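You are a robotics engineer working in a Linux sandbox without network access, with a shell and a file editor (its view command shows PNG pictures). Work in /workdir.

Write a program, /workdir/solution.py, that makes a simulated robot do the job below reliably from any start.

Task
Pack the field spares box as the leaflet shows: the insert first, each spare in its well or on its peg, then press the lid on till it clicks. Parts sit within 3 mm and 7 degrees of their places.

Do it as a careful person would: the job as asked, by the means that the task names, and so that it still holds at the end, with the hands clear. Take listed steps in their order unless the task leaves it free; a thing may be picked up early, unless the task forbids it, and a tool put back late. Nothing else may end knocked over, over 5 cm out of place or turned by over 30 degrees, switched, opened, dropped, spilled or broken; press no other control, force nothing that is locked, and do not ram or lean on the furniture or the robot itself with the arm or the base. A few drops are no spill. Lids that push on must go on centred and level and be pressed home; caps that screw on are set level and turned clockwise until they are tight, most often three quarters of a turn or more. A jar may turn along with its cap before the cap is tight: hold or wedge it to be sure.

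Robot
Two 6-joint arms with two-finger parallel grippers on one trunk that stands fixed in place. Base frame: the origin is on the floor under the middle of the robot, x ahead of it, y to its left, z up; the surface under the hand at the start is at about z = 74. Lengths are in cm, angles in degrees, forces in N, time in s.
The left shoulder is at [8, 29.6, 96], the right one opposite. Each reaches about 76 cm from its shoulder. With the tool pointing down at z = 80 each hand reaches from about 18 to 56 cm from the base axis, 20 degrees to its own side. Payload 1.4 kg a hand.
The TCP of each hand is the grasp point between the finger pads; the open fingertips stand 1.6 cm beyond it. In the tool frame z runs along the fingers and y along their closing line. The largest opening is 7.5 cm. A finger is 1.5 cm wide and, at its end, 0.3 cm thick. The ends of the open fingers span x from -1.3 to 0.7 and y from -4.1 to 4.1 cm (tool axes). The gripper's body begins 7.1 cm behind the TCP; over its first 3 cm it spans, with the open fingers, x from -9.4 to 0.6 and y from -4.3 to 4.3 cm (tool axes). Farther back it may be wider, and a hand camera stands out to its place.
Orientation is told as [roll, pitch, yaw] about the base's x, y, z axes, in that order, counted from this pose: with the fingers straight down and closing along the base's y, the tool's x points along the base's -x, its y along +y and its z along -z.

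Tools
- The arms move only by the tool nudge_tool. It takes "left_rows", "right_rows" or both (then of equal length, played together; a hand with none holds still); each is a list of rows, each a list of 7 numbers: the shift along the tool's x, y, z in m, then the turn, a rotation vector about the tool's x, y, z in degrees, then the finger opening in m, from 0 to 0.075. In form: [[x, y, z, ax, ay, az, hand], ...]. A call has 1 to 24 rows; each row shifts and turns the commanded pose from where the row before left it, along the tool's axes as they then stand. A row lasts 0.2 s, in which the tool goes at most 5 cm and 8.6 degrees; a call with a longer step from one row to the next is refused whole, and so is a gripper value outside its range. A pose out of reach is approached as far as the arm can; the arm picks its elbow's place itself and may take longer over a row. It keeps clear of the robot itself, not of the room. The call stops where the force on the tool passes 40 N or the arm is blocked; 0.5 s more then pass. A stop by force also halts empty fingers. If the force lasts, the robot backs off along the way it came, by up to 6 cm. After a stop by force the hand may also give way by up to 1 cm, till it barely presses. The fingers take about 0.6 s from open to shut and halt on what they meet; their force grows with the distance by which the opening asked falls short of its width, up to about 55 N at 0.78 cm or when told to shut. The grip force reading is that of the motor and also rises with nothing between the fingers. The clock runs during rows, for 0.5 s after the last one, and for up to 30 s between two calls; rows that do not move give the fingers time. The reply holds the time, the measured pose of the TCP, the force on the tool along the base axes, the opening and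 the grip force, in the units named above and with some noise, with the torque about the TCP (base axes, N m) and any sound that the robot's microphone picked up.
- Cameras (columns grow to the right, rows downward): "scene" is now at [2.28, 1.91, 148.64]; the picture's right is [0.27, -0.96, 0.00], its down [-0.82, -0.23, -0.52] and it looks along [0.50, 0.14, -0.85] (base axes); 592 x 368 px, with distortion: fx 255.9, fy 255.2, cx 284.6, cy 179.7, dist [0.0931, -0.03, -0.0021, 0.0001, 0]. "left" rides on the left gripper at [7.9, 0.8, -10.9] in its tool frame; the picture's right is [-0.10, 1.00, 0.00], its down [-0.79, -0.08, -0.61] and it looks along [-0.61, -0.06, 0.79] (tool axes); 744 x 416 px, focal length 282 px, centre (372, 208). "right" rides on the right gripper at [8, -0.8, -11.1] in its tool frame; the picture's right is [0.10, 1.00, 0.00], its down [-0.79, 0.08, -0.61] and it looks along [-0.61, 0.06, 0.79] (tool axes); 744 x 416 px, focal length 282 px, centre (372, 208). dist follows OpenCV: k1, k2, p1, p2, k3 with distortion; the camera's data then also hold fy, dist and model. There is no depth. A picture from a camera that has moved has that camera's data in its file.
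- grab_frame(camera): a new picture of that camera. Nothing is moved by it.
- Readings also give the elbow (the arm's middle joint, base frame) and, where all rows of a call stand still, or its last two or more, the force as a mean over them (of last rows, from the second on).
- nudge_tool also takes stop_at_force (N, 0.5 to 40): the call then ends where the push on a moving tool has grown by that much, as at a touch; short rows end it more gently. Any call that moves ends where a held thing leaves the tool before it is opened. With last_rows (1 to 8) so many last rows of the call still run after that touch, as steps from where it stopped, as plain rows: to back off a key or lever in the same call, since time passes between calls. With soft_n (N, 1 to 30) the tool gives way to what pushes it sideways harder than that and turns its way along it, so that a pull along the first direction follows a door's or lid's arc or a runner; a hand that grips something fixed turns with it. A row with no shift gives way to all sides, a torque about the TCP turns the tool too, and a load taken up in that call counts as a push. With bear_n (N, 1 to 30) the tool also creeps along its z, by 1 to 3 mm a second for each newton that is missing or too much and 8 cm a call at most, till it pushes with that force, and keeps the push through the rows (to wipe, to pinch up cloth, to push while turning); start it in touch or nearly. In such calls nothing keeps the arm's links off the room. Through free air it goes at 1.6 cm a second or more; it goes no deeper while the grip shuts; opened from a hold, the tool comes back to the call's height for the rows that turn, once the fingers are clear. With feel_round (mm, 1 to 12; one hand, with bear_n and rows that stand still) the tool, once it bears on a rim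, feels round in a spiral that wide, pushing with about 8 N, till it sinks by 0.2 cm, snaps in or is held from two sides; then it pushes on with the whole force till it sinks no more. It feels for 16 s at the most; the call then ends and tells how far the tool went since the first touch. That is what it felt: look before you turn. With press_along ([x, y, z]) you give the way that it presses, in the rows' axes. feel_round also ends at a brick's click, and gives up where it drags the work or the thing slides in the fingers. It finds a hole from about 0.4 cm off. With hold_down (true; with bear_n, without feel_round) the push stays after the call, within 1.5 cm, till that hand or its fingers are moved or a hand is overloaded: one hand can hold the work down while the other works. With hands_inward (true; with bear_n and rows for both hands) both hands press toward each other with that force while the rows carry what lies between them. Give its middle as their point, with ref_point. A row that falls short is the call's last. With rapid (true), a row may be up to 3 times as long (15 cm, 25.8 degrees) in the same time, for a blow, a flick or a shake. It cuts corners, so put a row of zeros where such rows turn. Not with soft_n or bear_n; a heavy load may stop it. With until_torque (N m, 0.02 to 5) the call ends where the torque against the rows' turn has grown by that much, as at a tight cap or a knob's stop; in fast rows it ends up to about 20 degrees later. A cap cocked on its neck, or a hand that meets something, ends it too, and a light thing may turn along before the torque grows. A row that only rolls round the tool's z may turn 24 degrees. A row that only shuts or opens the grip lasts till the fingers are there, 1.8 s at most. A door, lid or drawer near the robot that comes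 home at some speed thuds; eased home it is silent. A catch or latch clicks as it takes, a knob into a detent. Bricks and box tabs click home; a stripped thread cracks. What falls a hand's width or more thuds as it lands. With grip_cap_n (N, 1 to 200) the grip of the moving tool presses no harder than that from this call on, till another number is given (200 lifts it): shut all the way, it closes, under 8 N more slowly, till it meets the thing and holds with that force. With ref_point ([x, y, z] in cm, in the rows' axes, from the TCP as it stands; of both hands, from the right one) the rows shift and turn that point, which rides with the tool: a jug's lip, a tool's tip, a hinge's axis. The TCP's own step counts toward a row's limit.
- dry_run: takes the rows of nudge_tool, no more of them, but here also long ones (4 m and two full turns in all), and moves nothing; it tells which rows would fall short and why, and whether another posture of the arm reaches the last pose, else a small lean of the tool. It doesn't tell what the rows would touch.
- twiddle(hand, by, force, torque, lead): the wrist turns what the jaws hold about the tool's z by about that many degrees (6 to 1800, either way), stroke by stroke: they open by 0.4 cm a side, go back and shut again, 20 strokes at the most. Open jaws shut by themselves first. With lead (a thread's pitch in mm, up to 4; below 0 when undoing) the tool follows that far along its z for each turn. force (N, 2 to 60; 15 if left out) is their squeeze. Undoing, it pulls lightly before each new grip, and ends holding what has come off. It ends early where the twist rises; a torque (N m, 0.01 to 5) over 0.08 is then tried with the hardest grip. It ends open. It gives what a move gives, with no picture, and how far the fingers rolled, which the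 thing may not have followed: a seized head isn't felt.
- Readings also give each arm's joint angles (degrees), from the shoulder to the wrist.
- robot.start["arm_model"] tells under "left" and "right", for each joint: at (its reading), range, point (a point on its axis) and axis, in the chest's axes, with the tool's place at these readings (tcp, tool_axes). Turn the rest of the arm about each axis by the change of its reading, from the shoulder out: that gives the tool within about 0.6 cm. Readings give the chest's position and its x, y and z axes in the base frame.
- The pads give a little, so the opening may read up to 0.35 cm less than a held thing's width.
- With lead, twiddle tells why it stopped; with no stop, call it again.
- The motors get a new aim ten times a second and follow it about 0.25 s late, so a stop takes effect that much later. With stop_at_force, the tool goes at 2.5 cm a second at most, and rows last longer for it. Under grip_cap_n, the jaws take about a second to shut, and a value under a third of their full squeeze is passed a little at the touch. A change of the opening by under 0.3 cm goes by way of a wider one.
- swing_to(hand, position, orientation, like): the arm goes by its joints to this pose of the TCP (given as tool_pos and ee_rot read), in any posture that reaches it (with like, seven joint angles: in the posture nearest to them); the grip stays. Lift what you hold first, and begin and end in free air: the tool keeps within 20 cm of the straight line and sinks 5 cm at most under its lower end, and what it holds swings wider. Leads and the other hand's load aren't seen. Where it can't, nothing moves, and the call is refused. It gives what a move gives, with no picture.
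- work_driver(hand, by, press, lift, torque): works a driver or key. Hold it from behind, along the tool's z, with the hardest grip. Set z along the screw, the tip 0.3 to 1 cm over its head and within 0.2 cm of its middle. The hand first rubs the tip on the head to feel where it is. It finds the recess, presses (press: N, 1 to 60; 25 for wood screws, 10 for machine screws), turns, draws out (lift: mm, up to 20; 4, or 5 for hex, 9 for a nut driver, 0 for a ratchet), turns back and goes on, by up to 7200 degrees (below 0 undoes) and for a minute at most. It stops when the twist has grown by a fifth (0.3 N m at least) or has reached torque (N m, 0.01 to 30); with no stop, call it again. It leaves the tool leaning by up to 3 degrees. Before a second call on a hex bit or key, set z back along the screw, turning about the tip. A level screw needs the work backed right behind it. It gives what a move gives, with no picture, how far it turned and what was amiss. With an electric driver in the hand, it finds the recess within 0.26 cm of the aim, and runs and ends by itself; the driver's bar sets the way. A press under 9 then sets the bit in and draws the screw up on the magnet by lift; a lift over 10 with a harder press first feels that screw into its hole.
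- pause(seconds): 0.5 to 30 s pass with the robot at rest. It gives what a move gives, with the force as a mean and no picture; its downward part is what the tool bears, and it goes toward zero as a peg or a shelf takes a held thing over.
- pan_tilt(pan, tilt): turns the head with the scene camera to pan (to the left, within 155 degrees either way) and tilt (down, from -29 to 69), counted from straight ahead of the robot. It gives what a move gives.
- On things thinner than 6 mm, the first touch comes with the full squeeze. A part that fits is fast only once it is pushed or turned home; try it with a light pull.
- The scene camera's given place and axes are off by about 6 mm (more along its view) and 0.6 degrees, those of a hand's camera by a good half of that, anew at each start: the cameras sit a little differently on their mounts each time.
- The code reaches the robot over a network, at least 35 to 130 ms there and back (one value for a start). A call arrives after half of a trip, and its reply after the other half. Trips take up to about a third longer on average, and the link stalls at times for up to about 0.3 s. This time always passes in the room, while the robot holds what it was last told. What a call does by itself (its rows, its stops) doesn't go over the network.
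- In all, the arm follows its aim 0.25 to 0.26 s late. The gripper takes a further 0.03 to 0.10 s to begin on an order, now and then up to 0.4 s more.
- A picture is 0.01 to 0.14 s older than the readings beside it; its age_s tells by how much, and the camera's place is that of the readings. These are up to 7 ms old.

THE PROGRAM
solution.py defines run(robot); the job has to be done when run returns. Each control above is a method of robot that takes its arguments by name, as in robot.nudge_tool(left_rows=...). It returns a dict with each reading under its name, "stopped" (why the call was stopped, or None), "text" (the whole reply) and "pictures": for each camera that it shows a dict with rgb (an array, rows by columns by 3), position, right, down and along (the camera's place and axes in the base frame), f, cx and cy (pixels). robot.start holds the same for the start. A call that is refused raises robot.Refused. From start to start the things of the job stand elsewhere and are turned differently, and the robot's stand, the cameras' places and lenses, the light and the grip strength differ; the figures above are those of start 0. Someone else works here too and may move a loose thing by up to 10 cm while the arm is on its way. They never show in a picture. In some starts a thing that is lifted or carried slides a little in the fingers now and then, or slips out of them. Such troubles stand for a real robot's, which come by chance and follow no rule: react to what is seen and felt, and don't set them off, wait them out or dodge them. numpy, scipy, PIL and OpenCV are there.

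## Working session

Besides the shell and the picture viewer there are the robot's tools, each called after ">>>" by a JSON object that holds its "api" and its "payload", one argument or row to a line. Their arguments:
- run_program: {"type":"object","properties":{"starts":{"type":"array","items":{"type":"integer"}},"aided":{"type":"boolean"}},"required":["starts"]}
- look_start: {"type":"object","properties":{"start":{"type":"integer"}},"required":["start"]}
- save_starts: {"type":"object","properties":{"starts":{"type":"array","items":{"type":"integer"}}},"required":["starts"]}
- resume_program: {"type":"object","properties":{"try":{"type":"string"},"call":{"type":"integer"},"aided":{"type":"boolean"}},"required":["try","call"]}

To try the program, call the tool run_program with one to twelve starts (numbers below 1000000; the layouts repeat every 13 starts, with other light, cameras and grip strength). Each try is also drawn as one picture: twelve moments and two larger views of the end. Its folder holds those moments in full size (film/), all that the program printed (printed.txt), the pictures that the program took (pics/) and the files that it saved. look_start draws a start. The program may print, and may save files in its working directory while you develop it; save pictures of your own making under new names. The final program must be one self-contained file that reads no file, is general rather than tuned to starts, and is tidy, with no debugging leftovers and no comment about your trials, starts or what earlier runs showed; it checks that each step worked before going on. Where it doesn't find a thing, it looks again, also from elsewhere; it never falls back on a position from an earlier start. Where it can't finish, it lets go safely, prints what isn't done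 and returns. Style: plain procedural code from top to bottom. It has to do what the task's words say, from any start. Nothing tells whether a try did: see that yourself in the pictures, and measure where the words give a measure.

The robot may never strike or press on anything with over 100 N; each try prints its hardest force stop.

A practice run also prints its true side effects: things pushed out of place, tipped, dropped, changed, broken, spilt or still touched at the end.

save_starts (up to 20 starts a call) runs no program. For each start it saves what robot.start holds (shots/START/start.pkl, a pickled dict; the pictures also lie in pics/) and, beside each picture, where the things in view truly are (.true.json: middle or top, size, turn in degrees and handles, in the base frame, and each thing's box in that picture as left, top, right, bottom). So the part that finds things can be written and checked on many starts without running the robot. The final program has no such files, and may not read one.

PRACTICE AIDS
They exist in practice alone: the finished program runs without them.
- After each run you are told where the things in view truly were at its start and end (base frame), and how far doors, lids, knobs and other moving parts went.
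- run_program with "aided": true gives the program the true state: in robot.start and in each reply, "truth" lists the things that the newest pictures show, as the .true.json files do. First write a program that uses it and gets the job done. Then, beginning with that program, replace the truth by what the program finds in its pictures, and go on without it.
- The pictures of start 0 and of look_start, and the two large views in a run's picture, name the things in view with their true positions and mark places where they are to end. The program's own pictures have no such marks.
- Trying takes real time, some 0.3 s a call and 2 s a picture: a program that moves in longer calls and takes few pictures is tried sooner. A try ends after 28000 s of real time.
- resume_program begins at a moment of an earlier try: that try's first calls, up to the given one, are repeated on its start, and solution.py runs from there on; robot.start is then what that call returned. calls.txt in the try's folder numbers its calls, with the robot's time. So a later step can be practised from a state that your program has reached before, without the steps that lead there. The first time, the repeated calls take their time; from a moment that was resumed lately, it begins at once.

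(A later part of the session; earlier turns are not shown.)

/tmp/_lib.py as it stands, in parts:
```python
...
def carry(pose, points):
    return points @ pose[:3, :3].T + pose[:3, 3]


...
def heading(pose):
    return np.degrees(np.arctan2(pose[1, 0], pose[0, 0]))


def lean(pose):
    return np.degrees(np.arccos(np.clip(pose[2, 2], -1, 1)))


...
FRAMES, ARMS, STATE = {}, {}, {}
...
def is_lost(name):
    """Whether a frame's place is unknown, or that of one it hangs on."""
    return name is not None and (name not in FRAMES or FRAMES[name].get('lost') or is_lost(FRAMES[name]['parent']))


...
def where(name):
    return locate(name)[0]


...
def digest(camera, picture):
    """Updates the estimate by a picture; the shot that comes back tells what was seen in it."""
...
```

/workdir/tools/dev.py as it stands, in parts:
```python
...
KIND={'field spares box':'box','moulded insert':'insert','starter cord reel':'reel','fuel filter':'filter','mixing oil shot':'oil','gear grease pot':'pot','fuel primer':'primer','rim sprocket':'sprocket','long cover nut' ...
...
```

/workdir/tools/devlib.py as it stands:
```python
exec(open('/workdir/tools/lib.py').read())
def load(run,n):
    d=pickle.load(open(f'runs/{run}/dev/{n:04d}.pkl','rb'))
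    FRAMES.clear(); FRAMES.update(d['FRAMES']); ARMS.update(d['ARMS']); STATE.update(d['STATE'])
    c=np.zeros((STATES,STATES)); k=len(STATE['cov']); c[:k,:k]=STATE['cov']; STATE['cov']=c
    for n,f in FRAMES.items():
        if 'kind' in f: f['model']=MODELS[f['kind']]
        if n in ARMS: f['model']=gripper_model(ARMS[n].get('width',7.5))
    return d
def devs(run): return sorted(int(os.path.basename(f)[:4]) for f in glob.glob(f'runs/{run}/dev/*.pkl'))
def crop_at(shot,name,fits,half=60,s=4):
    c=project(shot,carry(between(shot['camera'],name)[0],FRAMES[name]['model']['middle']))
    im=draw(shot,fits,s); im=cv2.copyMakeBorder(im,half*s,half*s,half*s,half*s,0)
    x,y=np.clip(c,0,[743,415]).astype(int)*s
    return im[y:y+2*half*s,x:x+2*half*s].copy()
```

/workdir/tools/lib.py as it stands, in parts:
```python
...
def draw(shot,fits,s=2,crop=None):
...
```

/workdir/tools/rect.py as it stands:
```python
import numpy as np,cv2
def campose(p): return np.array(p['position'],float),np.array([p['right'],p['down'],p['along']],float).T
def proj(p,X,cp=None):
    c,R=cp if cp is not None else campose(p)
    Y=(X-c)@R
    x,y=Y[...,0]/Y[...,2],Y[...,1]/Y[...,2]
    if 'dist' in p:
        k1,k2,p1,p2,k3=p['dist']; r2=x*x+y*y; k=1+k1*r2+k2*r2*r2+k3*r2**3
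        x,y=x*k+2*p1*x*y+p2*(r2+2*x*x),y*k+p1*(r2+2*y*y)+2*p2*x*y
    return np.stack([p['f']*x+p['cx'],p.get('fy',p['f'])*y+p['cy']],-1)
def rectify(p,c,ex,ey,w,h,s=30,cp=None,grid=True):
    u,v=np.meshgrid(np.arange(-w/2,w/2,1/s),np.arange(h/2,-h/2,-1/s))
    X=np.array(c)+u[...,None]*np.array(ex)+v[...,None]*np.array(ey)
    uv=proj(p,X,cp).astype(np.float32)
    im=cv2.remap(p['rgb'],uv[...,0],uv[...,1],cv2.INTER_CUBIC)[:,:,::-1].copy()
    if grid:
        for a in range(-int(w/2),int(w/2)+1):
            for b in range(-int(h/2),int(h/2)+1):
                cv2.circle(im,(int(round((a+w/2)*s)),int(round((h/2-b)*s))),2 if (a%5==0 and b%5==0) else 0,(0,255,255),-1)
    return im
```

```bash
cd /workdir; export OMP_NUM_THREADS=1 OPENBLAS_NUM_THREADS=1; cat > /tmp/t1.py <<'EOF'
exec(open('/workdir/tools/devlib.py').read())
run,a,b,name=sys.argv[1],int(sys.argv[2]),int(sys.argv[3]),sys.argv[4]; ref=sys.argv[5]
for n in devs(run):
    if not a<=n<=b: continue
    d=load(run,n); shot=digest(d['camera'],d['picture'])
    T={KIND[t['name']]:t for t in d['truth'] if t['name'] in KIND}
    if name not in T or ref not in T or is_lost(name): continue
    c=lambda k:carry(where(k),np.array([0,0,FRAMES[k]['model']['size'][2]/2]))
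    tr=np.subtract(T[name]['centre'],T[ref]['centre']); es=c(name)-c(ref)
    f=shot['fits'][name]
    print(n,'true',T[name]['centre'],T[name]['tilt'],T[ref]['centre'],T[ref]['yaw'],T['box']['centre'] if 'box' in T else '','err mm',(es-tr)*10,f"yaw {heading(where(ref)):.1f} tilt {lean(where(name)):.1f}",shot['status'][name],f and f"{f['edge_match']:.2f} {f['surprise']:.0f}")
EOF
python3 /tmp/t1.py 020_start0 330 870 pot insert | awk 'NR<14 || NR%3==0'; python3 /tmp/t1.py 020_start0 30 260 insert box
```

```text
340 true [34.2, 14.4, 85.0] 1 [53.0, 17.6, 76.4] -95.0 [53.0, 17.5, 76.9] err mm [ 1.28 -3.28  2.22] yaw -94.3 tilt 2.1 seen 0.87 11
343 true [53.7, 11.0, 84.4] 1 [53.0, 17.6, 76.4] -95.0 [53.0, 17.5, 76.9] err mm [-1.2   1.62  1.7 ] yaw -94.6 tilt 1.1 seen 0.81 1
349 true [55.1, 10.1, 81.8] 1 [53.0, 17.6, 76.4] -95.0 [53.0, 17.5, 76.9] err mm [-0.14  1.3   1.17] yaw -94.5 tilt 0.5 seen 0.77 1
351 true [55.3, 9.9, 78.2] 1 [53.0, 17.6, 76.4] -95.0 [53.0, 17.5, 76.9] err mm [-0.88  1.3   1.13] yaw -94.5 tilt 0.7 seen 0.78 1
369 true [55.5, 10.0, 77.5] 1 [53.0, 17.6, 76.4] -95.0 [53.0, 17.5, 76.9] err mm [-0.45  2.21  1.27] yaw -94.5 tilt 0.9 seen 0.78 0
379 true [55.5, 10.1, 77.5] 0 [53.0, 17.6, 76.4] -95.0 [53.0, 17.5, 76.9] err mm [-0.92  1.37  1.1 ] yaw -94.5 tilt 0.8 seen 0.77 0
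387 true [55.4, 10.1, 77.5] 1 [53.0, 17.6, 76.4] -95.0 [53.0, 17.5, 76.9] err mm [-0.57  1.32  1.1 ] yaw -94.4 tilt 0.8 seen 0.77 0
395 true [55.1, 10.2, 77.4] 1 [53.0, 17.6, 76.4] -95.0 [53.0, 17.5, 76.9] err mm [-1.03  1.32  1.16] yaw -94.5 tilt 1.4 seen 0.76 0
404 true [55.6, 10.0, 77.8] 1 [53.0, 17.6, 76.4] -95.0 [53.0, 17.5, 76.9] err mm [-0.77  2.51  1.22] yaw -94.5 tilt 1.0 seen 0.84 1
418 true [55.5, 10.0, 77.5] 1 [53.0, 17.6, 76.4] -95.0 [53.0, 17.5, 76.9] err mm [-1.31  2.31  1.28] yaw -94.5 tilt 1.1 seen 0.83 0
426 true [55.4, 10.0, 77.5] 1 [53.0, 17.6, 76.4] -95.0 [53.0, 17.5, 76.9] err mm [-1.21  2.59  1.31] yaw -94.4 tilt 1.1 seen 0.84 0
435 true [55.8, 9.9, 77.9] 1 [53.0, 17.6, 76.4] -95.0 [53.0, 17.5, 76.9] err mm [-1.89  2.61  0.95] yaw -94.4 tilt 1.1 seen 0.84 0
444 true [55.8, 9.9, 77.9] 1 [53.0, 17.6, 76.4] -95.0 [53.0, 17.5, 76.9] err mm [-1.6   2.51  1.28] yaw -94.4 tilt 1.1 seen 0.85 0
457 true [55.5, 10.0, 77.5] 1 [53.1, 17.6, 76.4] -95.0 [53.0, 17.5, 76.9] err mm [-0.34  2.43  1.32] yaw -94.5 tilt 1.1 seen 0.83 0
477 true [55.5, 9.9, 77.5] 1 [53.1, 17.6, 76.4] -95.0 [53.0, 17.5, 76.9] err mm [-0.04  2.54  1.23] yaw -94.4 tilt 1.1 missing 0.84 0
497 true [55.2, 10.0, 77.5] 0 [53.1, 17.6, 76.4] -95.0 [53.0, 17.5, 76.9] err mm [-0.22  2.51  1.52] yaw -94.6 tilt 0.6 seen 0.84 0
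534 true [55.6, 9.8, 77.6] 0 [53.1, 17.6, 76.4] -95.0 [53.0, 17.5, 76.9] err mm [-1.08  2.71  1.18] yaw -94.5 tilt 0.5 seen 0.85 0
573 true [55.8, 9.8, 77.9] 0 [53.1, 17.6, 76.4] -95.0 [53.0, 17.5, 76.9] err mm [-0.9   2.88  1.12] yaw -94.5 tilt 0.5 seen 0.85 0
599 true [55.4, 9.9, 77.7] 0 [53.1, 17.6, 76.4] -95.0 [53.0, 17.5, 76.9] err mm [-0.61  1.85  0.76] yaw -94.5 tilt 0.5 seen 0.85 0
632 true [55.6, 10.0, 77.5] 0 [53.1, 17.6, 76.4] -95.0 [53.0, 17.5, 76.9] err mm [-0.39  2.54  1.39] yaw -94.4 tilt 0.5 seen 0.82 0
654 true [55.6, 9.9, 77.6] 0 [53.1, 17.6, 76.4] -95.0 [53.0, 17.5, 76.9] err mm [-1.14  2.47  0.93] yaw -94.4 tilt 0.5 seen 0.84 0
681 true [55.5, 9.7, 77.5] 0 [53.1, 17.6, 76.4] -95.0 [53.0, 17.5, 76.9] err mm [-1.28  2.43  1.41] yaw -94.4 tilt 0.5 seen 0.84 0
698 true [55.1, 9.8, 77.5] 1 [53.1, 17.6, 76.4] -95.0 [53.0, 17.5, 76.9] err mm [-0.5   2.51  1.1 ] yaw -94.5 tilt 1.3 seen 0.82 0
730 true [55.5, 10.0, 77.6] 0 [53.1, 17.6, 76.4] -95.0 [53.0, 17.5, 76.9] err mm [-1.07  2.47  1.05] yaw -94.4 tilt 0.5 seen 0.83 0
761 true [55.8, 9.7, 78.0] 1 [53.1, 17.6, 76.4] -95.0 [53.0, 17.5, 76.9] err mm [-0.98  2.27  0.91] yaw -94.4 tilt 0.6 seen 0.84 0
793 true [32.4, 5.5, 84.5] 1 [53.1, 17.6, 76.4] -95.0 [53.1, 17.5, 76.9] err mm [-3.19 -0.31  2.37] yaw -94.5 tilt 0.3 seen 0.78 0
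816 true [33.9, 4.1, 75.6] 0 [53.1, 17.6, 76.4] -95.0 [53.1, 17.5, 76.9] err mm [ 0.43 -2.01 -0.98] yaw -94.9 tilt 0.1 seen 0.83 1
832 true [54.1, 10.9, 85.1] 2 [53.1, 17.6, 76.4] -95.0 [53.1, 17.5, 76.9] err mm [ 0.54  0.71 -1.38] yaw -94.8 tilt 0.4 seen 0.67 2
850 true [55.4, 10.1, 77.7] 1 [53.1, 17.6, 76.4] -95.0 [53.1, 17.5, 76.9] err mm [ 0.14  0.8  -0.79] yaw -94.8 tilt 0.5 seen 0.68 1
867 true [55.2, 10.0, 76.3] 0 [53.0, 17.5, 76.4] -96.0 [53.0, 17.4, 76.9] err mm [-0.04  1.04  0.46] yaw -95.1 tilt 0.2 hidden None
32 true [50.7, 45.7, 76.4] 0 [53.0, 17.5, 76.9] 85.0 [53.0, 17.5, 76.9] err mm [-1.54  0.94  0.49] yaw 85.4 tilt 0.1 seen 0.67 11
36 true [50.7, 45.7, 84.3] 0 [53.0, 17.5, 76.9] 85.0 [53.0, 17.5, 76.9] err mm [-0.62  0.76  1.41] yaw 85.4 tilt 0.9 seen 0.73 0
39 true [51.3, 17.9, 84.4] 1 [53.0, 17.5, 76.9] 85.0 [53.0, 17.5, 76.9] err mm [-1.03 -0.04  2.35] yaw 85.5 tilt 0.8 seen 0.72 1
41 true [52.9, 17.5, 82.9] 1 [53.0, 17.5, 76.9] 85.0 [53.0, 17.5, 76.9] err mm [-0.76 -0.73  3.24] yaw 85.5 tilt 0.5 seen 0.73 0
46 true [53.3, 17.5, 82.0] 1 [53.0, 17.5, 76.9] 85.0 [53.0, 17.5, 76.9] err mm [-1.38 -0.42  2.9 ] yaw 85.6 tilt 0.0 seen 0.71 0
56 true [53.2, 17.6, 82.0] 0 [53.0, 17.5, 76.9] 85.0 [53.0, 17.5, 76.9] err mm [-1.14 -0.2   3.07] yaw 85.5 tilt 0.6 seen 0.72 0
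64 true [53.3, 17.6, 81.8] 0 [53.0, 17.5, 76.9] 85.0 [53.0, 17.5, 76.9] err mm [-1.82 -0.86  2.67] yaw 85.6 tilt 0.3 seen 0.73 0
73 true [53.3, 17.5, 81.9] 0 [53.0, 17.5, 76.9] 85.0 [53.0, 17.5, 76.9] err mm [-1.03  0.47  3.64] yaw 85.5 tilt 0.4 seen 0.73 0
80 true [53.4, 17.6, 81.8] 0 [53.0, 17.5, 76.9] 85.0 [53.0, 17.5, 76.9] err mm [-1.48 -0.42  2.98] yaw 85.5 tilt 0.3 seen 0.73 0
84 true [53.4, 17.6, 81.8] 0 [53.0, 17.5, 76.9] 85.0 [53.0, 17.5, 76.9] err mm [-1.38 -0.77  3.31] yaw 85.6 tilt 0.2 seen 0.73 0
88 true [53.4, 17.5, 81.8] 0 [53.0, 17.5, 76.9] 85.0 [53.0, 17.5, 76.9] err mm [-1.5  -0.1   3.42] yaw 85.6 tilt 0.1 seen 0.73 0
96 true [53.5, 17.6, 82.4] 0 [53.0, 17.5, 76.9] 85.0 [53.0, 17.5, 76.9] err mm [-1.23 -0.55  3.21] yaw 85.5 tilt 0.2 seen 0.71 0
102 true [53.3, 17.6, 81.8] 0 [53.0, 17.5, 76.9] 85.0 [53.0, 17.5, 76.9] err mm [-1.89  0.06  3.36] yaw 85.6 tilt 0.3 seen 0.73 0
110 true [53.1, 17.7, 82.1] 0 [53.0, 17.5, 76.9] 85.0 [53.0, 17.5, 76.9] err mm [-1.53 -0.15  3.5 ] yaw 85.6 tilt 0.9 seen 0.72 0
137 true [53.2, 17.5, 81.9] 1 [53.1, 17.5, 76.9] 85.0 [53.1, 17.5, 76.9] err mm [-0.71 -0.25  3.63] yaw 85.6 tilt 0.2 seen 0.72 0
146 true [52.8, 17.6, 81.8] 0 [53.1, 17.5, 76.9] 85.0 [53.1, 17.5, 76.9] err mm [-0.49 -0.14  3.49] yaw 85.5 tilt 1.2 seen 0.70 0
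169 true [53.4, 17.6, 82.1] 1 [53.1, 17.5, 76.9] 85.0 [53.1, 17.5, 76.9] err mm [-0.82 -0.99  3.31] yaw 85.6 tilt 0.1 seen 0.71 0
178 true [53.3, 17.4, 81.9] 1 [53.1, 17.5, 76.9] 85.0 [53.1, 17.5, 76.9] err mm [-0.53 -0.57  3.84] yaw 85.6 tilt 0.1 seen 0.72 0
187 true [53.0, 17.5, 82.0] 0 [53.1, 17.5, 76.9] 85.0 [53.1, 17.5, 76.9] err mm [-2.49  4.73  3.5 ] yaw 85.5 tilt 0.9 seen 0.71 0
205 true [53.7, 17.1, 81.8] 1 [53.1, 17.5, 76.9] 85.0 [53.1, 17.5, 76.9] err mm [-2.53  4.69  3.15] yaw 85.6 tilt 0.1 seen 0.72 0
213 true [53.7, 17.1, 81.8] 1 [53.1, 17.5, 76.9] 85.0 [53.1, 17.5, 76.9] err mm [-2.88  4.23  2.99] yaw 85.6 tilt 0.1 seen 0.72 0
222 true [53.6, 17.1, 82.0] 0 [53.1, 17.5, 76.9] 85.0 [53.1, 17.5, 76.9] err mm [-1.93  1.    3.25] yaw 84.9 tilt 0.7 seen 0.72 0
230 true [53.3, 17.5, 81.9] 1 [53.1, 17.5, 76.9] 85.0 [53.1, 17.5, 76.9] err mm [-0.67  0.19  2.87] yaw 85.3 tilt 0.2 seen 0.72 0
234 true [53.2, 17.6, 81.8] 0 [53.1, 17.5, 76.9] 85.0 [53.1, 17.5, 76.9] err mm [-1.11 -0.88  2.6 ] yaw 85.3 tilt 0.4 seen 0.72 0
245 true [53.0, 17.6, 76.4] 0 [53.0, 17.5, 76.9] 85.0 [53.0, 17.5, 76.9] err mm [-1.25  0.73  1.65] yaw 85.5 tilt 0.8 seen 0.70 1
250 true [53.0, 17.6, 76.4] 0 [53.0, 17.5, 76.9] 85.0 [53.0, 17.5, 76.9] err mm [-0.46 -1.44  1.75] yaw 85.4 tilt 0.2 seen 0.77 5
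256 true [53.0, 17.6, 76.4] 0 [53.0, 17.5, 76.9] 85.0 [53.0, 17.5, 76.9] err mm [-0.5  -1.44  1.75] yaw 85.4 tilt 0.2 hidden None
```

```bash
cd /workdir; export OMP_NUM_THREADS=1 OPENBLAS_NUM_THREADS=1; cat > /tmp/t2.py <<'EOF'
exec(open('/workdir/tools/devlib.py').read())
run=sys.argv[1]; ims=[]
for n in map(int,sys.argv[2:]):
    d=load(run,n); shot=digest(d['camera'],d['picture'])
    ims.append(draw(shot,{k:f for k,f in shot['fits'].items() if shot['status'].get(k)!='hidden'},2))
    print(n,{k:(shot['status'].get(k),round(f['edge_match'],2),round(f['surprise']),f['distinct']) for k,f in shot['fits'].items() if f})
cv2.imwrite('view/a.png',np.vstack(ims))
EOF
python3 /tmp/t2.py 020_start0 46 205
```

```text
46 {'box': ('seen', np.float64(0.88), 6, 121), 'lid': ('seen', np.float64(0.6), 1, 163), 'insert': ('seen', np.float64(0.71), 0, 380), 'pot': ('seen', np.float64(0.77), 6, 49), 'oil': ('seen', np.float64(0.66), 1, 49), 'filter 1': ('hidden', np.float64(0.81), 1, 10), 'lid tray': ('seen', np.float64(0.54), 2, 63), 'picking tray': ('seen', np.float64(0.63), 18, 143)}
205 {'box': ('seen', np.float64(0.59), 7, 121), 'lid': ('seen', np.float64(0.59), 4, 155), 'insert': ('seen', np.float64(0.72), 0, 380), 'pot': ('seen', np.float64(0.8), 1, 49), 'oil': ('seen', np.float64(0.66), 1, 49), 'lid tray': ('seen', np.float64(0.5), 2, 64), 'picking tray': ('seen', np.float64(0.65), 6, 130)}
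```

View /workdir/view/a.png

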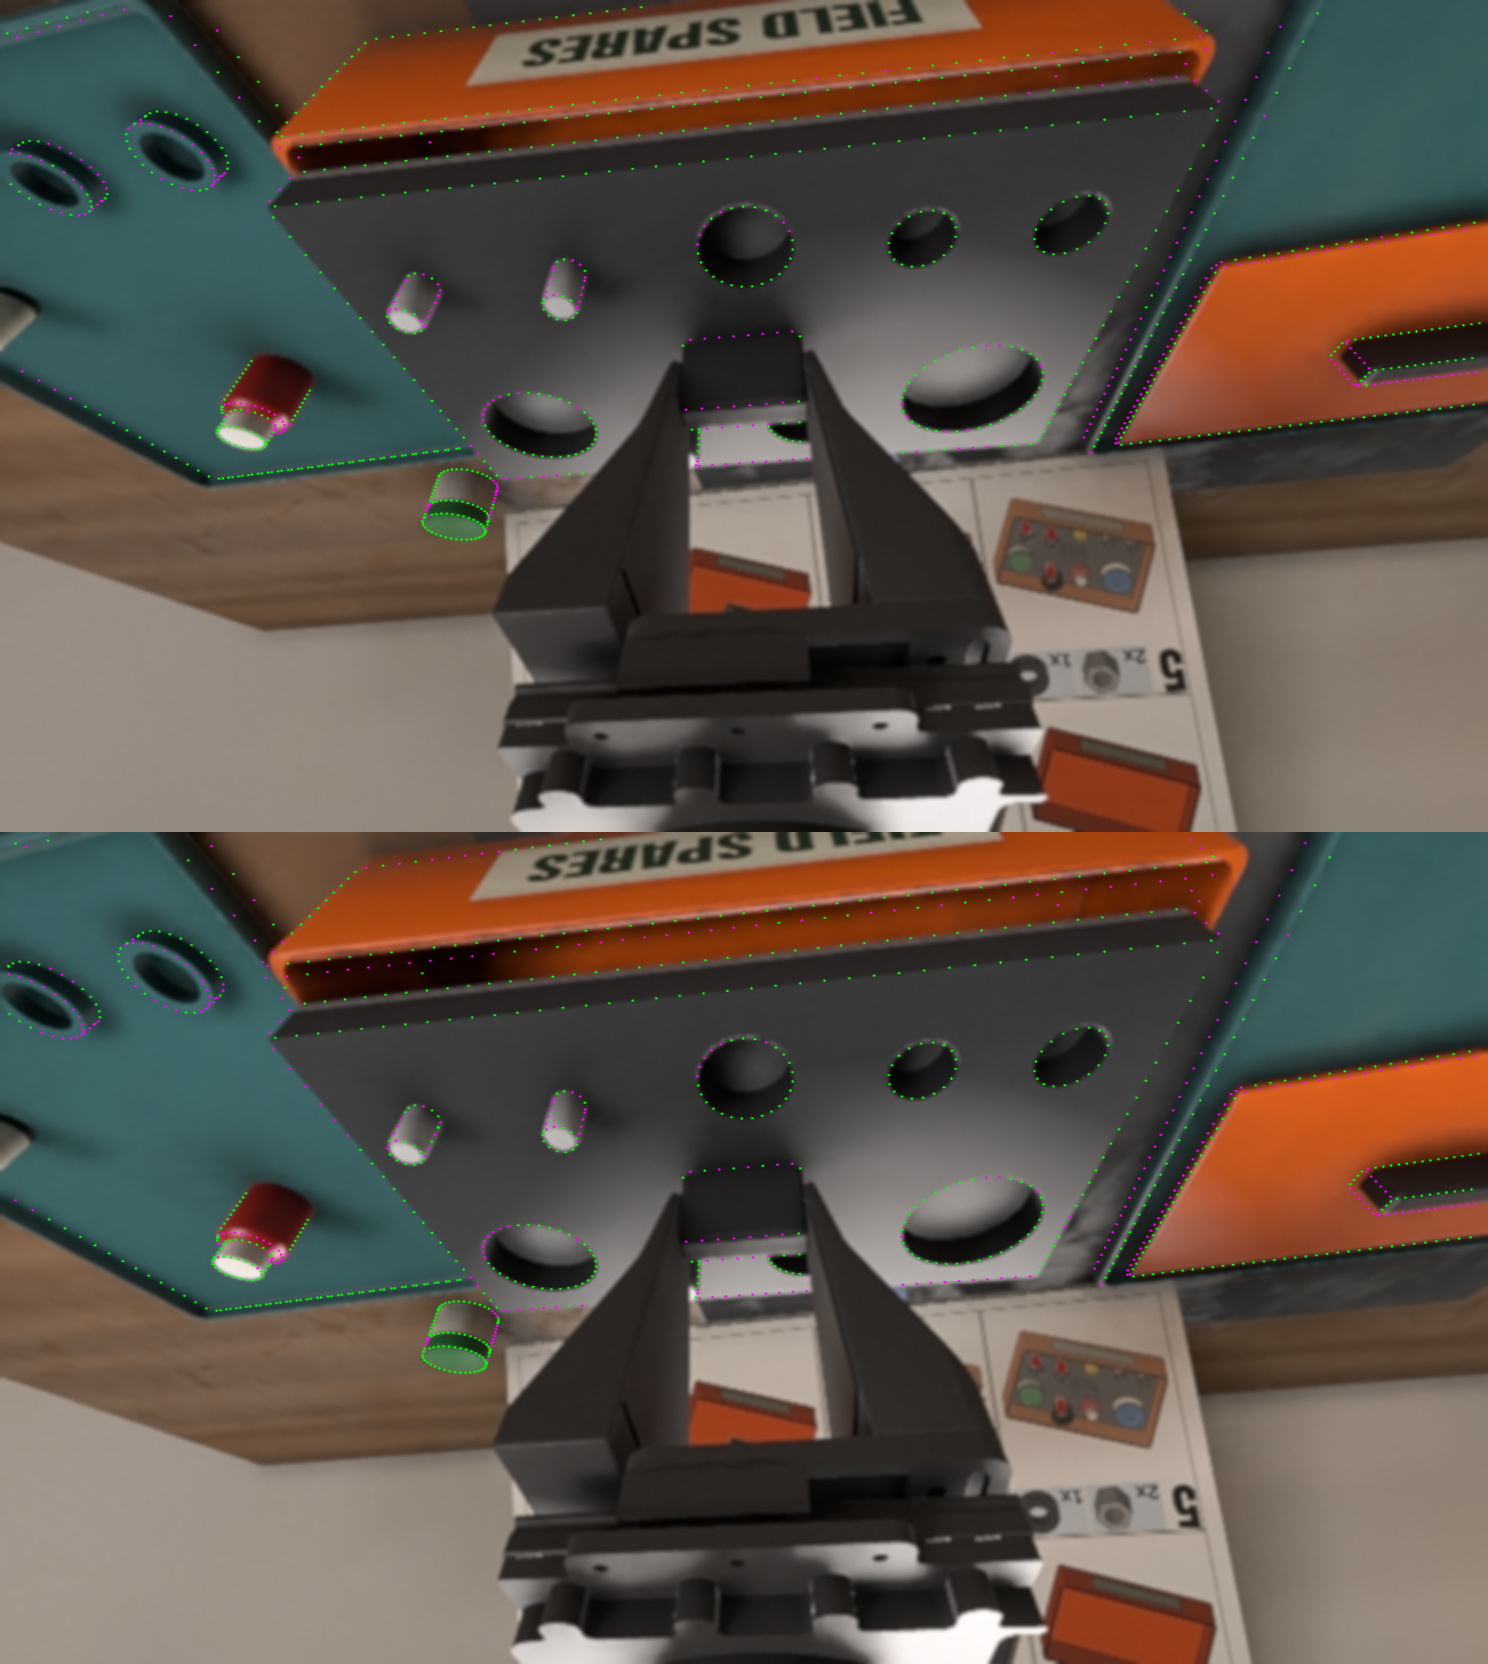

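```bash
cd /workdir; export OMP_NUM_THREADS=1 OPENBLAS_NUM_THREADS=1; python3 /tmp/t2.py 020_start0 418 850; python3 - <<'EOF'
import json,glob,collections
S=collections.defaultdict(collections.Counter)
for f in glob.glob('/workdir/shots/*/pics/*.true.json'):
    for t in json.load(open(f))['things']:
        S[t['name']][tuple(t['size'])]+=1
for k,v in S.items(): print(k,v.most_common(4))
print(t)
EOF
```

```text
418 {'box': ('seen', np.float64(0.65), 9, 139), 'insert': ('seen', np.float64(0.65), 3, 196), 'pot': ('seen', np.float64(0.83), 0, 64), 'oil': ('hidden', np.float64(0.28), 0, 7), 'filter 1': ('missing', np.float64(0.43), 0, 24), 'primer': ('seen', np.float64(0.67), 15, 32), 'sprocket': ('seen', np.float64(0.73), 10, 59), 'picking tray': ('hidden', np.float64(0.72), 5, 36)}
850 {'box': ('seen', np.float64(0.62), 7, 145), 'insert': ('seen', np.float64(0.66), 3, 198), 'reel': ('hidden', np.float64(0.13), 5, 14), 'pot': ('seen', np.float64(0.68), 1, 64), 'filter 1': ('seen', np.float64(0.54), 0, 27), 'primer': ('seen', np.float64(0.81), 3, 35), 'sprocket': ('seen', np.float64(0.85), 1, 61), 'nut 2': ('hidden', np.float64(0.34), 3, 5), 'picking tray': ('seen', np.float64(0.49), 2, 55)}Traceback (most recent call last):
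  File "<stdin>", line 5, in <module>
KeyError: 'size'
```

View /workdir/view/a.png

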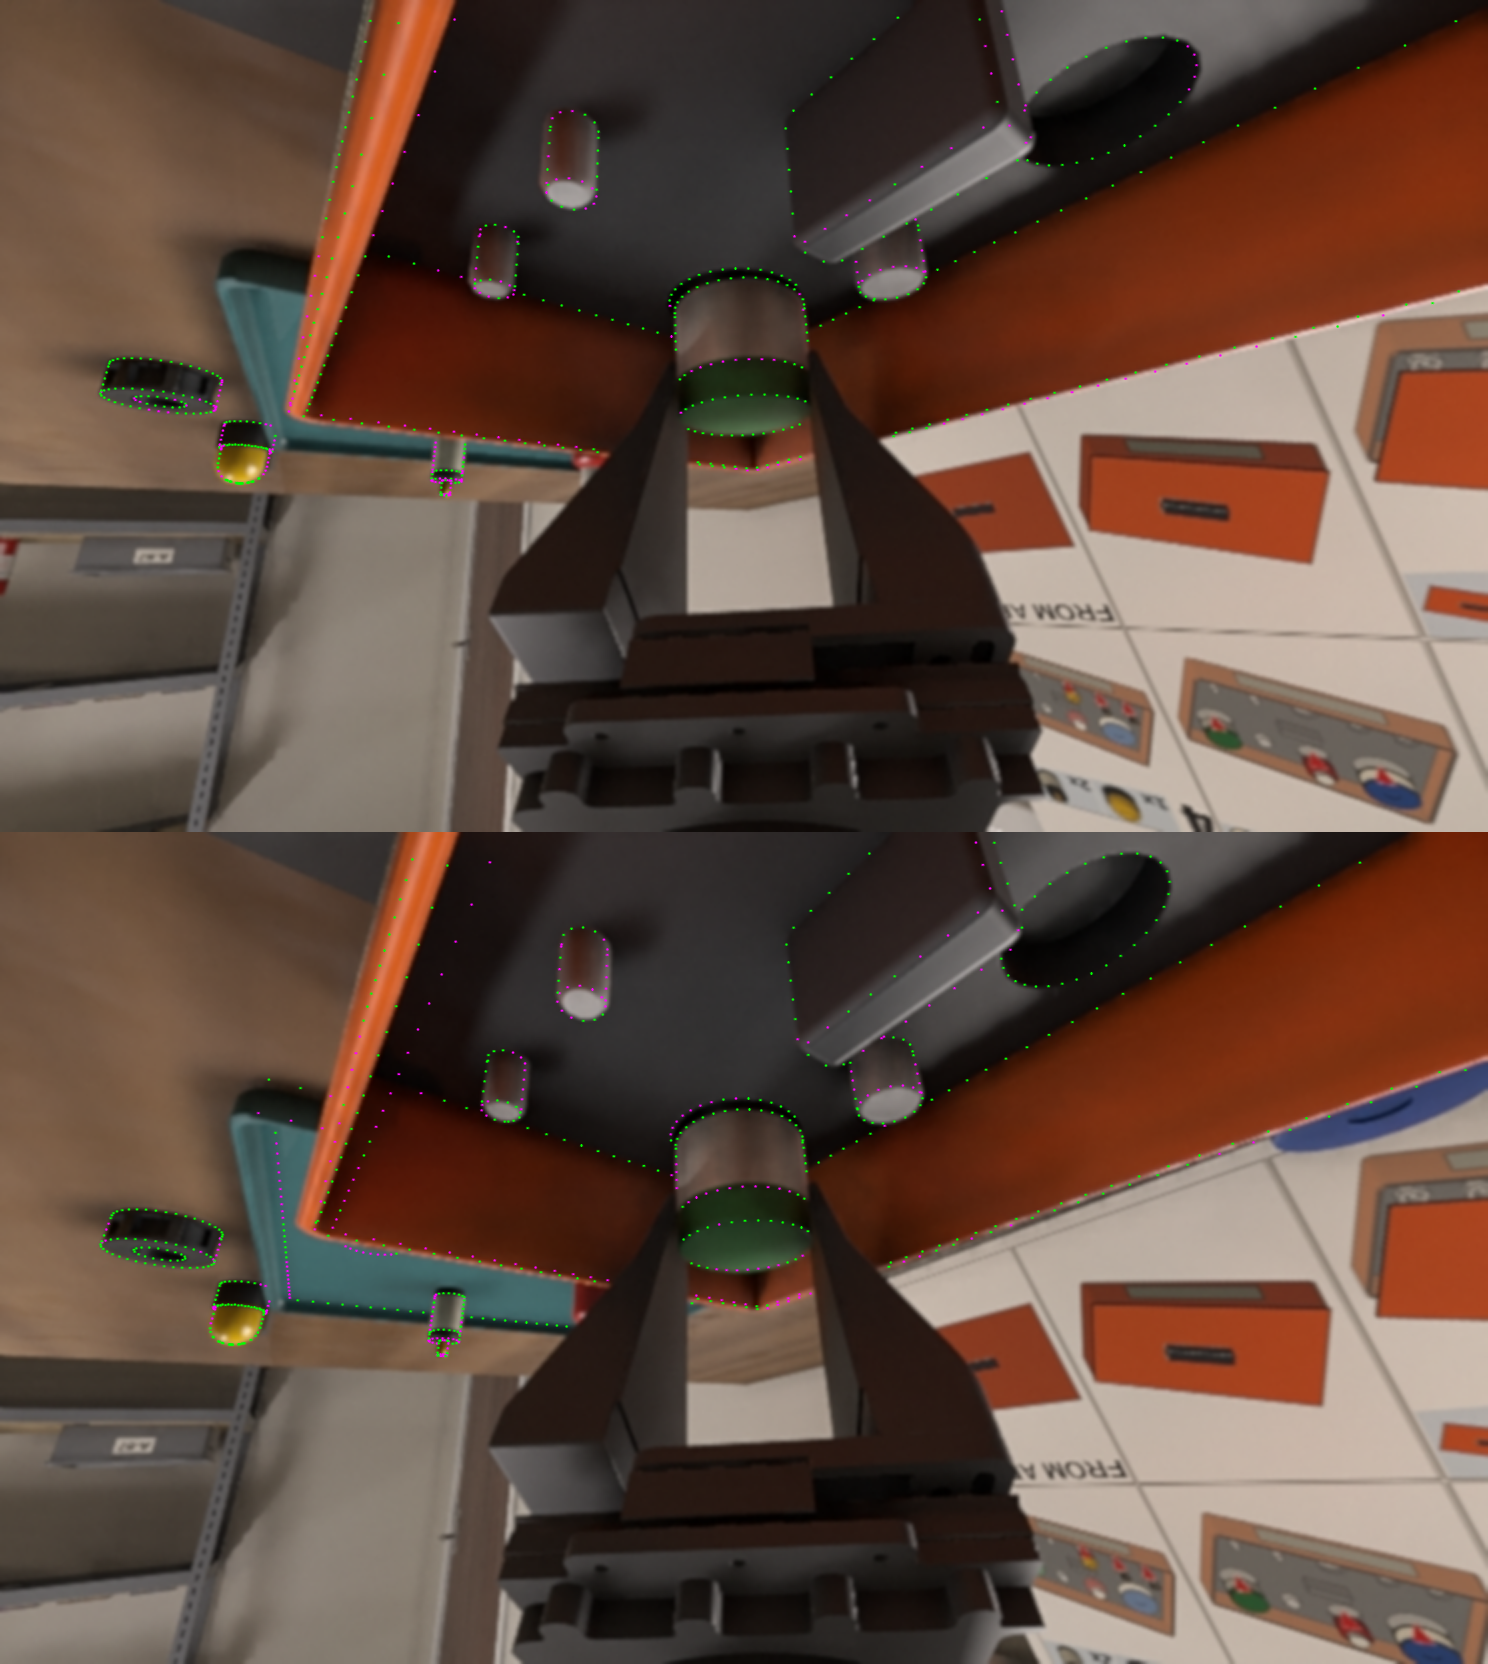

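```bash
cd /workdir; export OMP_NUM_THREADS=1 OPENBLAS_NUM_THREADS=1; python3 - <<'EOF'
import json,glob,collections
S=collections.defaultdict(collections.Counter)
for f in glob.glob('/workdir/shots/*/pics/*.true.json'):
    for t in json.load(open(f))['things']:
        if 'size' in t: S[t['name']][tuple(t['size'])]+=1; u=t
for k,v in S.items(): print(k,v.most_common(3))
print(u)
EOF
cat tools/edge.py | head -60; sed -n 1,114p tools/ba_ins.py | cut -c1-220 | head -50; du -sh runs; df -h /workdir | tail -1
```

```text
field spares box [((21.0, 12.6, 5.8), 39)]
moulded insert [((20.1, 11.7, 4.0), 39)]
starter cord reel [((4.2, 4.2, 3.1), 36)]
fuel filter [((1.5, 1.5, 3.7), 78)]
mixing oil shot [((2.6, 2.6, 4.0), 39)]
gear grease pot [((3.6, 3.6, 3.2), 39)]
fuel primer [((2.2, 2.2, 3.1), 39)]
rim sprocket [((3.3, 3.3, 1.3), 39)]
long cover nut [((1.9, 1.6, 1.6), 78)]
spares box lid [((21.0, 12.6, 2.7), 39)]
picking tray [((22.0, 22.0, 1.2), 33)]
lid tray [((24.0, 29.0, 1.2), 27)]
{'name': 'lid tray', 'centre': [58.0, 44.5, 74.6], 'size': [24.0, 29.0, 1.2], 'yaw': -90.0, 'tilt': 0, 'foot_top_z': [74.0, 75.2], 'box': [301, 223, 442, 336]}
import numpy as np,cv2,pickle
from scipy.spatial.transform import Rotation as Rot
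from scipy.optimize import least_squares
from rect import campose,proj
np.set_printoptions(precision=3,suppress=True,linewidth=170)
def prep(p,s=0.6):
    im=np.sqrt(p['rgb'].astype(np.float32)+8)
    return cv2.GaussianBlur(im,(0,0),s)
def search(im,uv,n,L,step=0.5):
    """edge strength along normals"""
    s=np.arange(-L-1,L+1.01,step); t=np.stack([-n[:,1],n[:,0]],1)
    acc=0
    for k in (-1,0,1):
        X=(uv[:,None]+s[None,:,None]*n[:,None]+k*t[:,None]).astype(np.float32)
        acc=acc+cv2.remap(im,X[...,0],X[...,1],cv2.INTER_CUBIC,borderMode=cv2.BORDER_REPLICATE)
    g=np.linalg.norm(acc[:,2:]-acc[:,:-2],axis=2)/3/(2*step)
    return s[1:-1],g
def pick(s,g,sig,lo=0.12):
    pk=(g[:,1:-1]>=g[:,:-2])&(g[:,1:-1]>g[:,2:])
    sc=np.minimum(g[:,1:-1],0.8)*pk*np.exp(-0.5*(s[1:-1]/sig)**2)
    i=sc.argmax(1)+1; a=np.arange(len(g))
    l,c,r=g[a,i-1],g[a,i],g[a,i+1]
    d=s[i]+(s[1]-s[0])*0.5*(l-r)/np.minimum(l-2*c+r,-1e-6)
    return d,(c>lo)&(sc.max(1)>0)
def circle(x,y,z,r,n=40):
    a=np.arange(n)*2*np.pi/n
    return np.c_[x+r*np.cos(a),y+r*np.sin(a),np.full(n,z)],np.c_[-np.sin(a),np.cos(a),np.zeros(n)]
def line(a,b,n=20):
    a,b=np.array(a,float),np.array(b,float); t=(np.arange(n)+.5)/n
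    return a+t[:,None]*(b-a),np.tile((b-a)/np.linalg.norm(b-a),(n,1))
def rect(x,y,z,w,h,n=20,m=None):
    c=[(x-w/2,y-h/2,z),(x+w/2,y-h/2,z),(x+w/2,y+h/2,z),(x-w/2,y+h/2,z)]
    L=[line(c[i],c[(i+1)%4],n if i%2==0 else (m or n)) for i in range(4)]
    return np.vstack([l[0] for l in L]),np.vstack([l[1] for l in L])
def hit_box(c,P,lo,hi,eps=0.03):
    d=P-c; lo=np.array(lo)+eps; hi=np.array(hi)-eps
    with np.errstate(divide='ignore',invalid='ignore'):
        a=(lo-c)/d; b=(hi-c)/d
    t0=np.minimum(a,b).max(1); t1=np.maximum(a,b).min(1)
    return (t0<t1)&(t0<1)&(t1>0)
def hit_cyl(c,P,x,y,r,z0,z1,eps=0.02):
    r-=eps; z0+=eps; z1-=eps
    d=P-c; o=c[:2]-[x,y]
    A=(d[:,:2]**2).sum(1); B=d[:,:2]@o; C=o@o-r*r
    D=B*B-A*C; s=np.sqrt(np.maximum(D,0))
    a,b=(z0-c[2])/d[:,2],(z1-c[2])/d[:,2]
    t0=np.maximum((-B-s)/A,np.minimum(a,b)); t1=np.minimum((-B+s)/A,np.maximum(a,b))
    return (D>0)&(t0<t1)&(t0<1)&(t1>0)
def fmask(pics):
    """static gripper mask from a stack of pictures"""
    G=np.array([cv2.cvtColor(p['rgb'],cv2.COLOR_RGB2GRAY) for p in pics]).astype(np.float32)
    return G
def T(R,p):
    M=np.eye(4); M[:3,:3]=R; M[:3,3]=p; return M
def Rz(a): return Rot.from_euler('z',a,degrees=True).as_matrix()
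def pert(cp,x,about):
    c,R=cp; D=Rot.from_rotvec(np.radians(x[3:6])).as_matrix()
    return about+D@(c-about)+x[:3],D@R
import sys; sys.path.insert(0,'tools')
from edge import *; from sheet import sheet
from scipy.sparse import lil_matrix
GM={'left':[(292,170),(306,180),(306,333),(364,331),(364,298),(448,292),(432,160),(446,160),(470,198),(538,248),(584,304),(530,416),(222,416),(222,370),(165,306)],
    'right':[(300,158),(308,170),(292,300),(374,302),(376,338),(438,340),(440,180),(454,172),(588,312),(525,375),(525,416),(200,416),(140,312),(200,245),(275,192)]}
def gmask(h):
    m=np.zeros((416,744),np.uint8); cv2.fillPoly(m,[np.array(GM[h])],1); m=cv2.dilate(m,np.ones((9,9),np.uint8))
    m[:4]=m[-4:]=1; m[:,:4]=m[:,-4:]=1
    return m
G=dict(W=20.1,H=11.7,top=1.4,
 w0x=-7.1,w0y=2.6,w0r=2.15,w1x=-2.0,w1y=3.4,w1r=1.35,w2x=7.2,w2y=2.9,w2r=1.9,w3x=-8.3,w3y=-3.4,w3r=.8,w4x=-5,w4y=-3.5,w4r=.8,w5x=-.9,w5y=-3.7,w5r=1.15,floor=0.1,
 p0x=2.35,p0y=3.4,p0r=.75,p0h=2.8,p1x=3.55,p1y=-3.5,p1r=.4,p1h=2.9,p2x=7.6,p2y=-3.6,p2r=.4,p2h=2.9,
 rx=-0.3,ry=-0.3,rw=3.4,rh=.9,rt=4.0,
 lx=0,ly=13.9,lW=21,lH=12.6,ltop=1.1,hx=0,hy=0,hw=5.0,hh=1.3,ht=2.7,f=281.9,cx=372,cy=208,k1=0)
def model(g,c):
    E=[]
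    E.append(rect(0,0,g['top'],g['W'],g['H'],30,20))
    b=rect(0,0,0,g['W'],g['H'],20,12); E.append(b)
    for i in range(6): E.append(circle(g[f'w{i}x'],g[f'w{i}y'],g['top'],g[f'w{i}r'],30))
    for i in range(3): E.append(circle(g[f'w{i}x'],g[f'w{i}y'],g['floor'],g[f'w{i}r'],30))
    for i in range(3):
        x,y,r,h=[g[f'p{i}{k}'] for k in 'xyrh']
        E.append(circle(x,y,h,r,16))
        d=c[:2]-[x,y]; D=np.linalg.norm(d); a=np.arctan2(d[1],d[0]); b=np.arccos(min(1,r/D))
        for s in (1,-1):
            q=(x+r*np.cos(a+s*b),y+r*np.sin(a+s*b)); E.append(line((*q,g['top']+.2),(*q,h-.2),5))
    E.append(rect(g['rx'],g['ry'],g['rt'],g['rw'],g['rh'],8,3))
    for sx in (1,-1):
        for sy in (1,-1):
            q=(g['rx']+sx*g['rw']/2,g['ry']+sy*g['rh']/2); E.append(line((*q,g['top']+.2),(*q,g['rt']-.2),5))
    E.append(rect(g['lx'],g['ly'],g['ltop'],g['lW'],g['lH'],20,12))
    E.append(rect(g['lx']+g['hx'],g['ly']+g['hy'],g['ht'],g['hw'],g['hh'],8,3))
    E.append(rect(g['lx']+g['hx'],g['ly']+g['hy'],g['ltop'],g['hw'],g['hh'],8,3))
    return np.vstack([e[0] for e in E]),np.vstack([e[1] for e in E]),np.concatenate([[i]*len(e[0]) for i,e in enumerate(E)])
def visible(g,c,P,k):
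    v=np.ones(len(P),bool)
    v&=~(hit_box(c,P,[-g['W']/2,-g['H']/2,0],[g['W']/2,g['H']/2,g['top']])&((k<8)|(k>10)))
    for i in range(3):
        t=(g['top']-c[2])/(P[:,2]-c[2]); X=c+t[:,None]*(P-c)
        v&=~((k==8+i)&(np.hypot(X[:,0]-g[f'w{i}x'],X[:,1]-g[f'w{i}y'])>g[f'w{i}r']-.25))
        v&=~hit_cyl(c,P,g[f'p{i}x'],g[f'p{i}y'],g[f'p{i}r'],0,g[f'p{i}h'])
    v&=~hit_box(c,P,[g['rx']-g['rw']/2,g['ry']-g['rh']/2,0],[g['rx']+g['rw']/2,g['ry']+g['rh']/2,g['rt']])
    x,y=g['lx']+g['hx'],g['ly']+g['hy']
    v&=~hit_box(c,P,[x-g['hw']/2,y-g['hh']/2,0],[x+g['hw']/2,y+g['hh']/2,g['ht']])
    return v
def cam(g): return dict(f=g['f'],cx=g['cx'],cy=g['cy'],dist=[g['k1'],0,0,0,0])
def measure(V,g,L,sig):
    c=V['cp'][0]; P,Tn,k=model(g,c)
    uv=proj(cam(g),P,V['cp']); t=proj(cam(g),P+.01*Tn,V['cp'])-uv; t/=np.linalg.norm(t,axis=1)[:,None]; n=np.c_[-t[:,1],t[:,0]]
    v=visible(g,c,P,k)&(((P-c)@V['cp'][1])[:,2]>2)
1.9G	runs
/dev/vda        252G  3.4G   78G   5% /
```

```bash
cd /workdir; export OMP_NUM_THREADS=1 OPENBLAS_NUM_THREADS=1; cat > /tmp/t3.py <<'EOF'
exec(open('/workdir/tools/devlib.py').read())
ims=[]
for spec in sys.argv[1:]:
    run,n,x,y=spec.split(','); d=load(run,int(n)); x,y=int(x),int(y); h=50
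    im=np.asarray(d['picture']['rgb'])[:,:,::-1]; im=cv2.copyMakeBorder(im,h,h,h,h,0)[y:y+2*h,x:x+2*h]
    im=(255*(im/255.)**.7).astype(np.uint8)
    ims.append(cv2.resize(im,None,fx=4,fy=4,interpolation=cv2.INTER_CUBIC))
while len(ims)%4: ims.append(ims[0]*0)
cv2.imwrite('view/a.png',np.vstack([np.hstack(ims[i:i+4]) for i in range(0,len(ims),4)]))
EOF
R=020_start0; python3 /tmp/t3.py $R,46,160,80 $R,46,580,45 $R,46,372,190 $R,46,520,200 $R,418,165,185 $R,418,480,70 $R,418,372,175 $R,418,280,90 $R,418,200,45 $R,46,485,195 $R,46,245,150 $R,46,690,180
```

```text
(no output)
```

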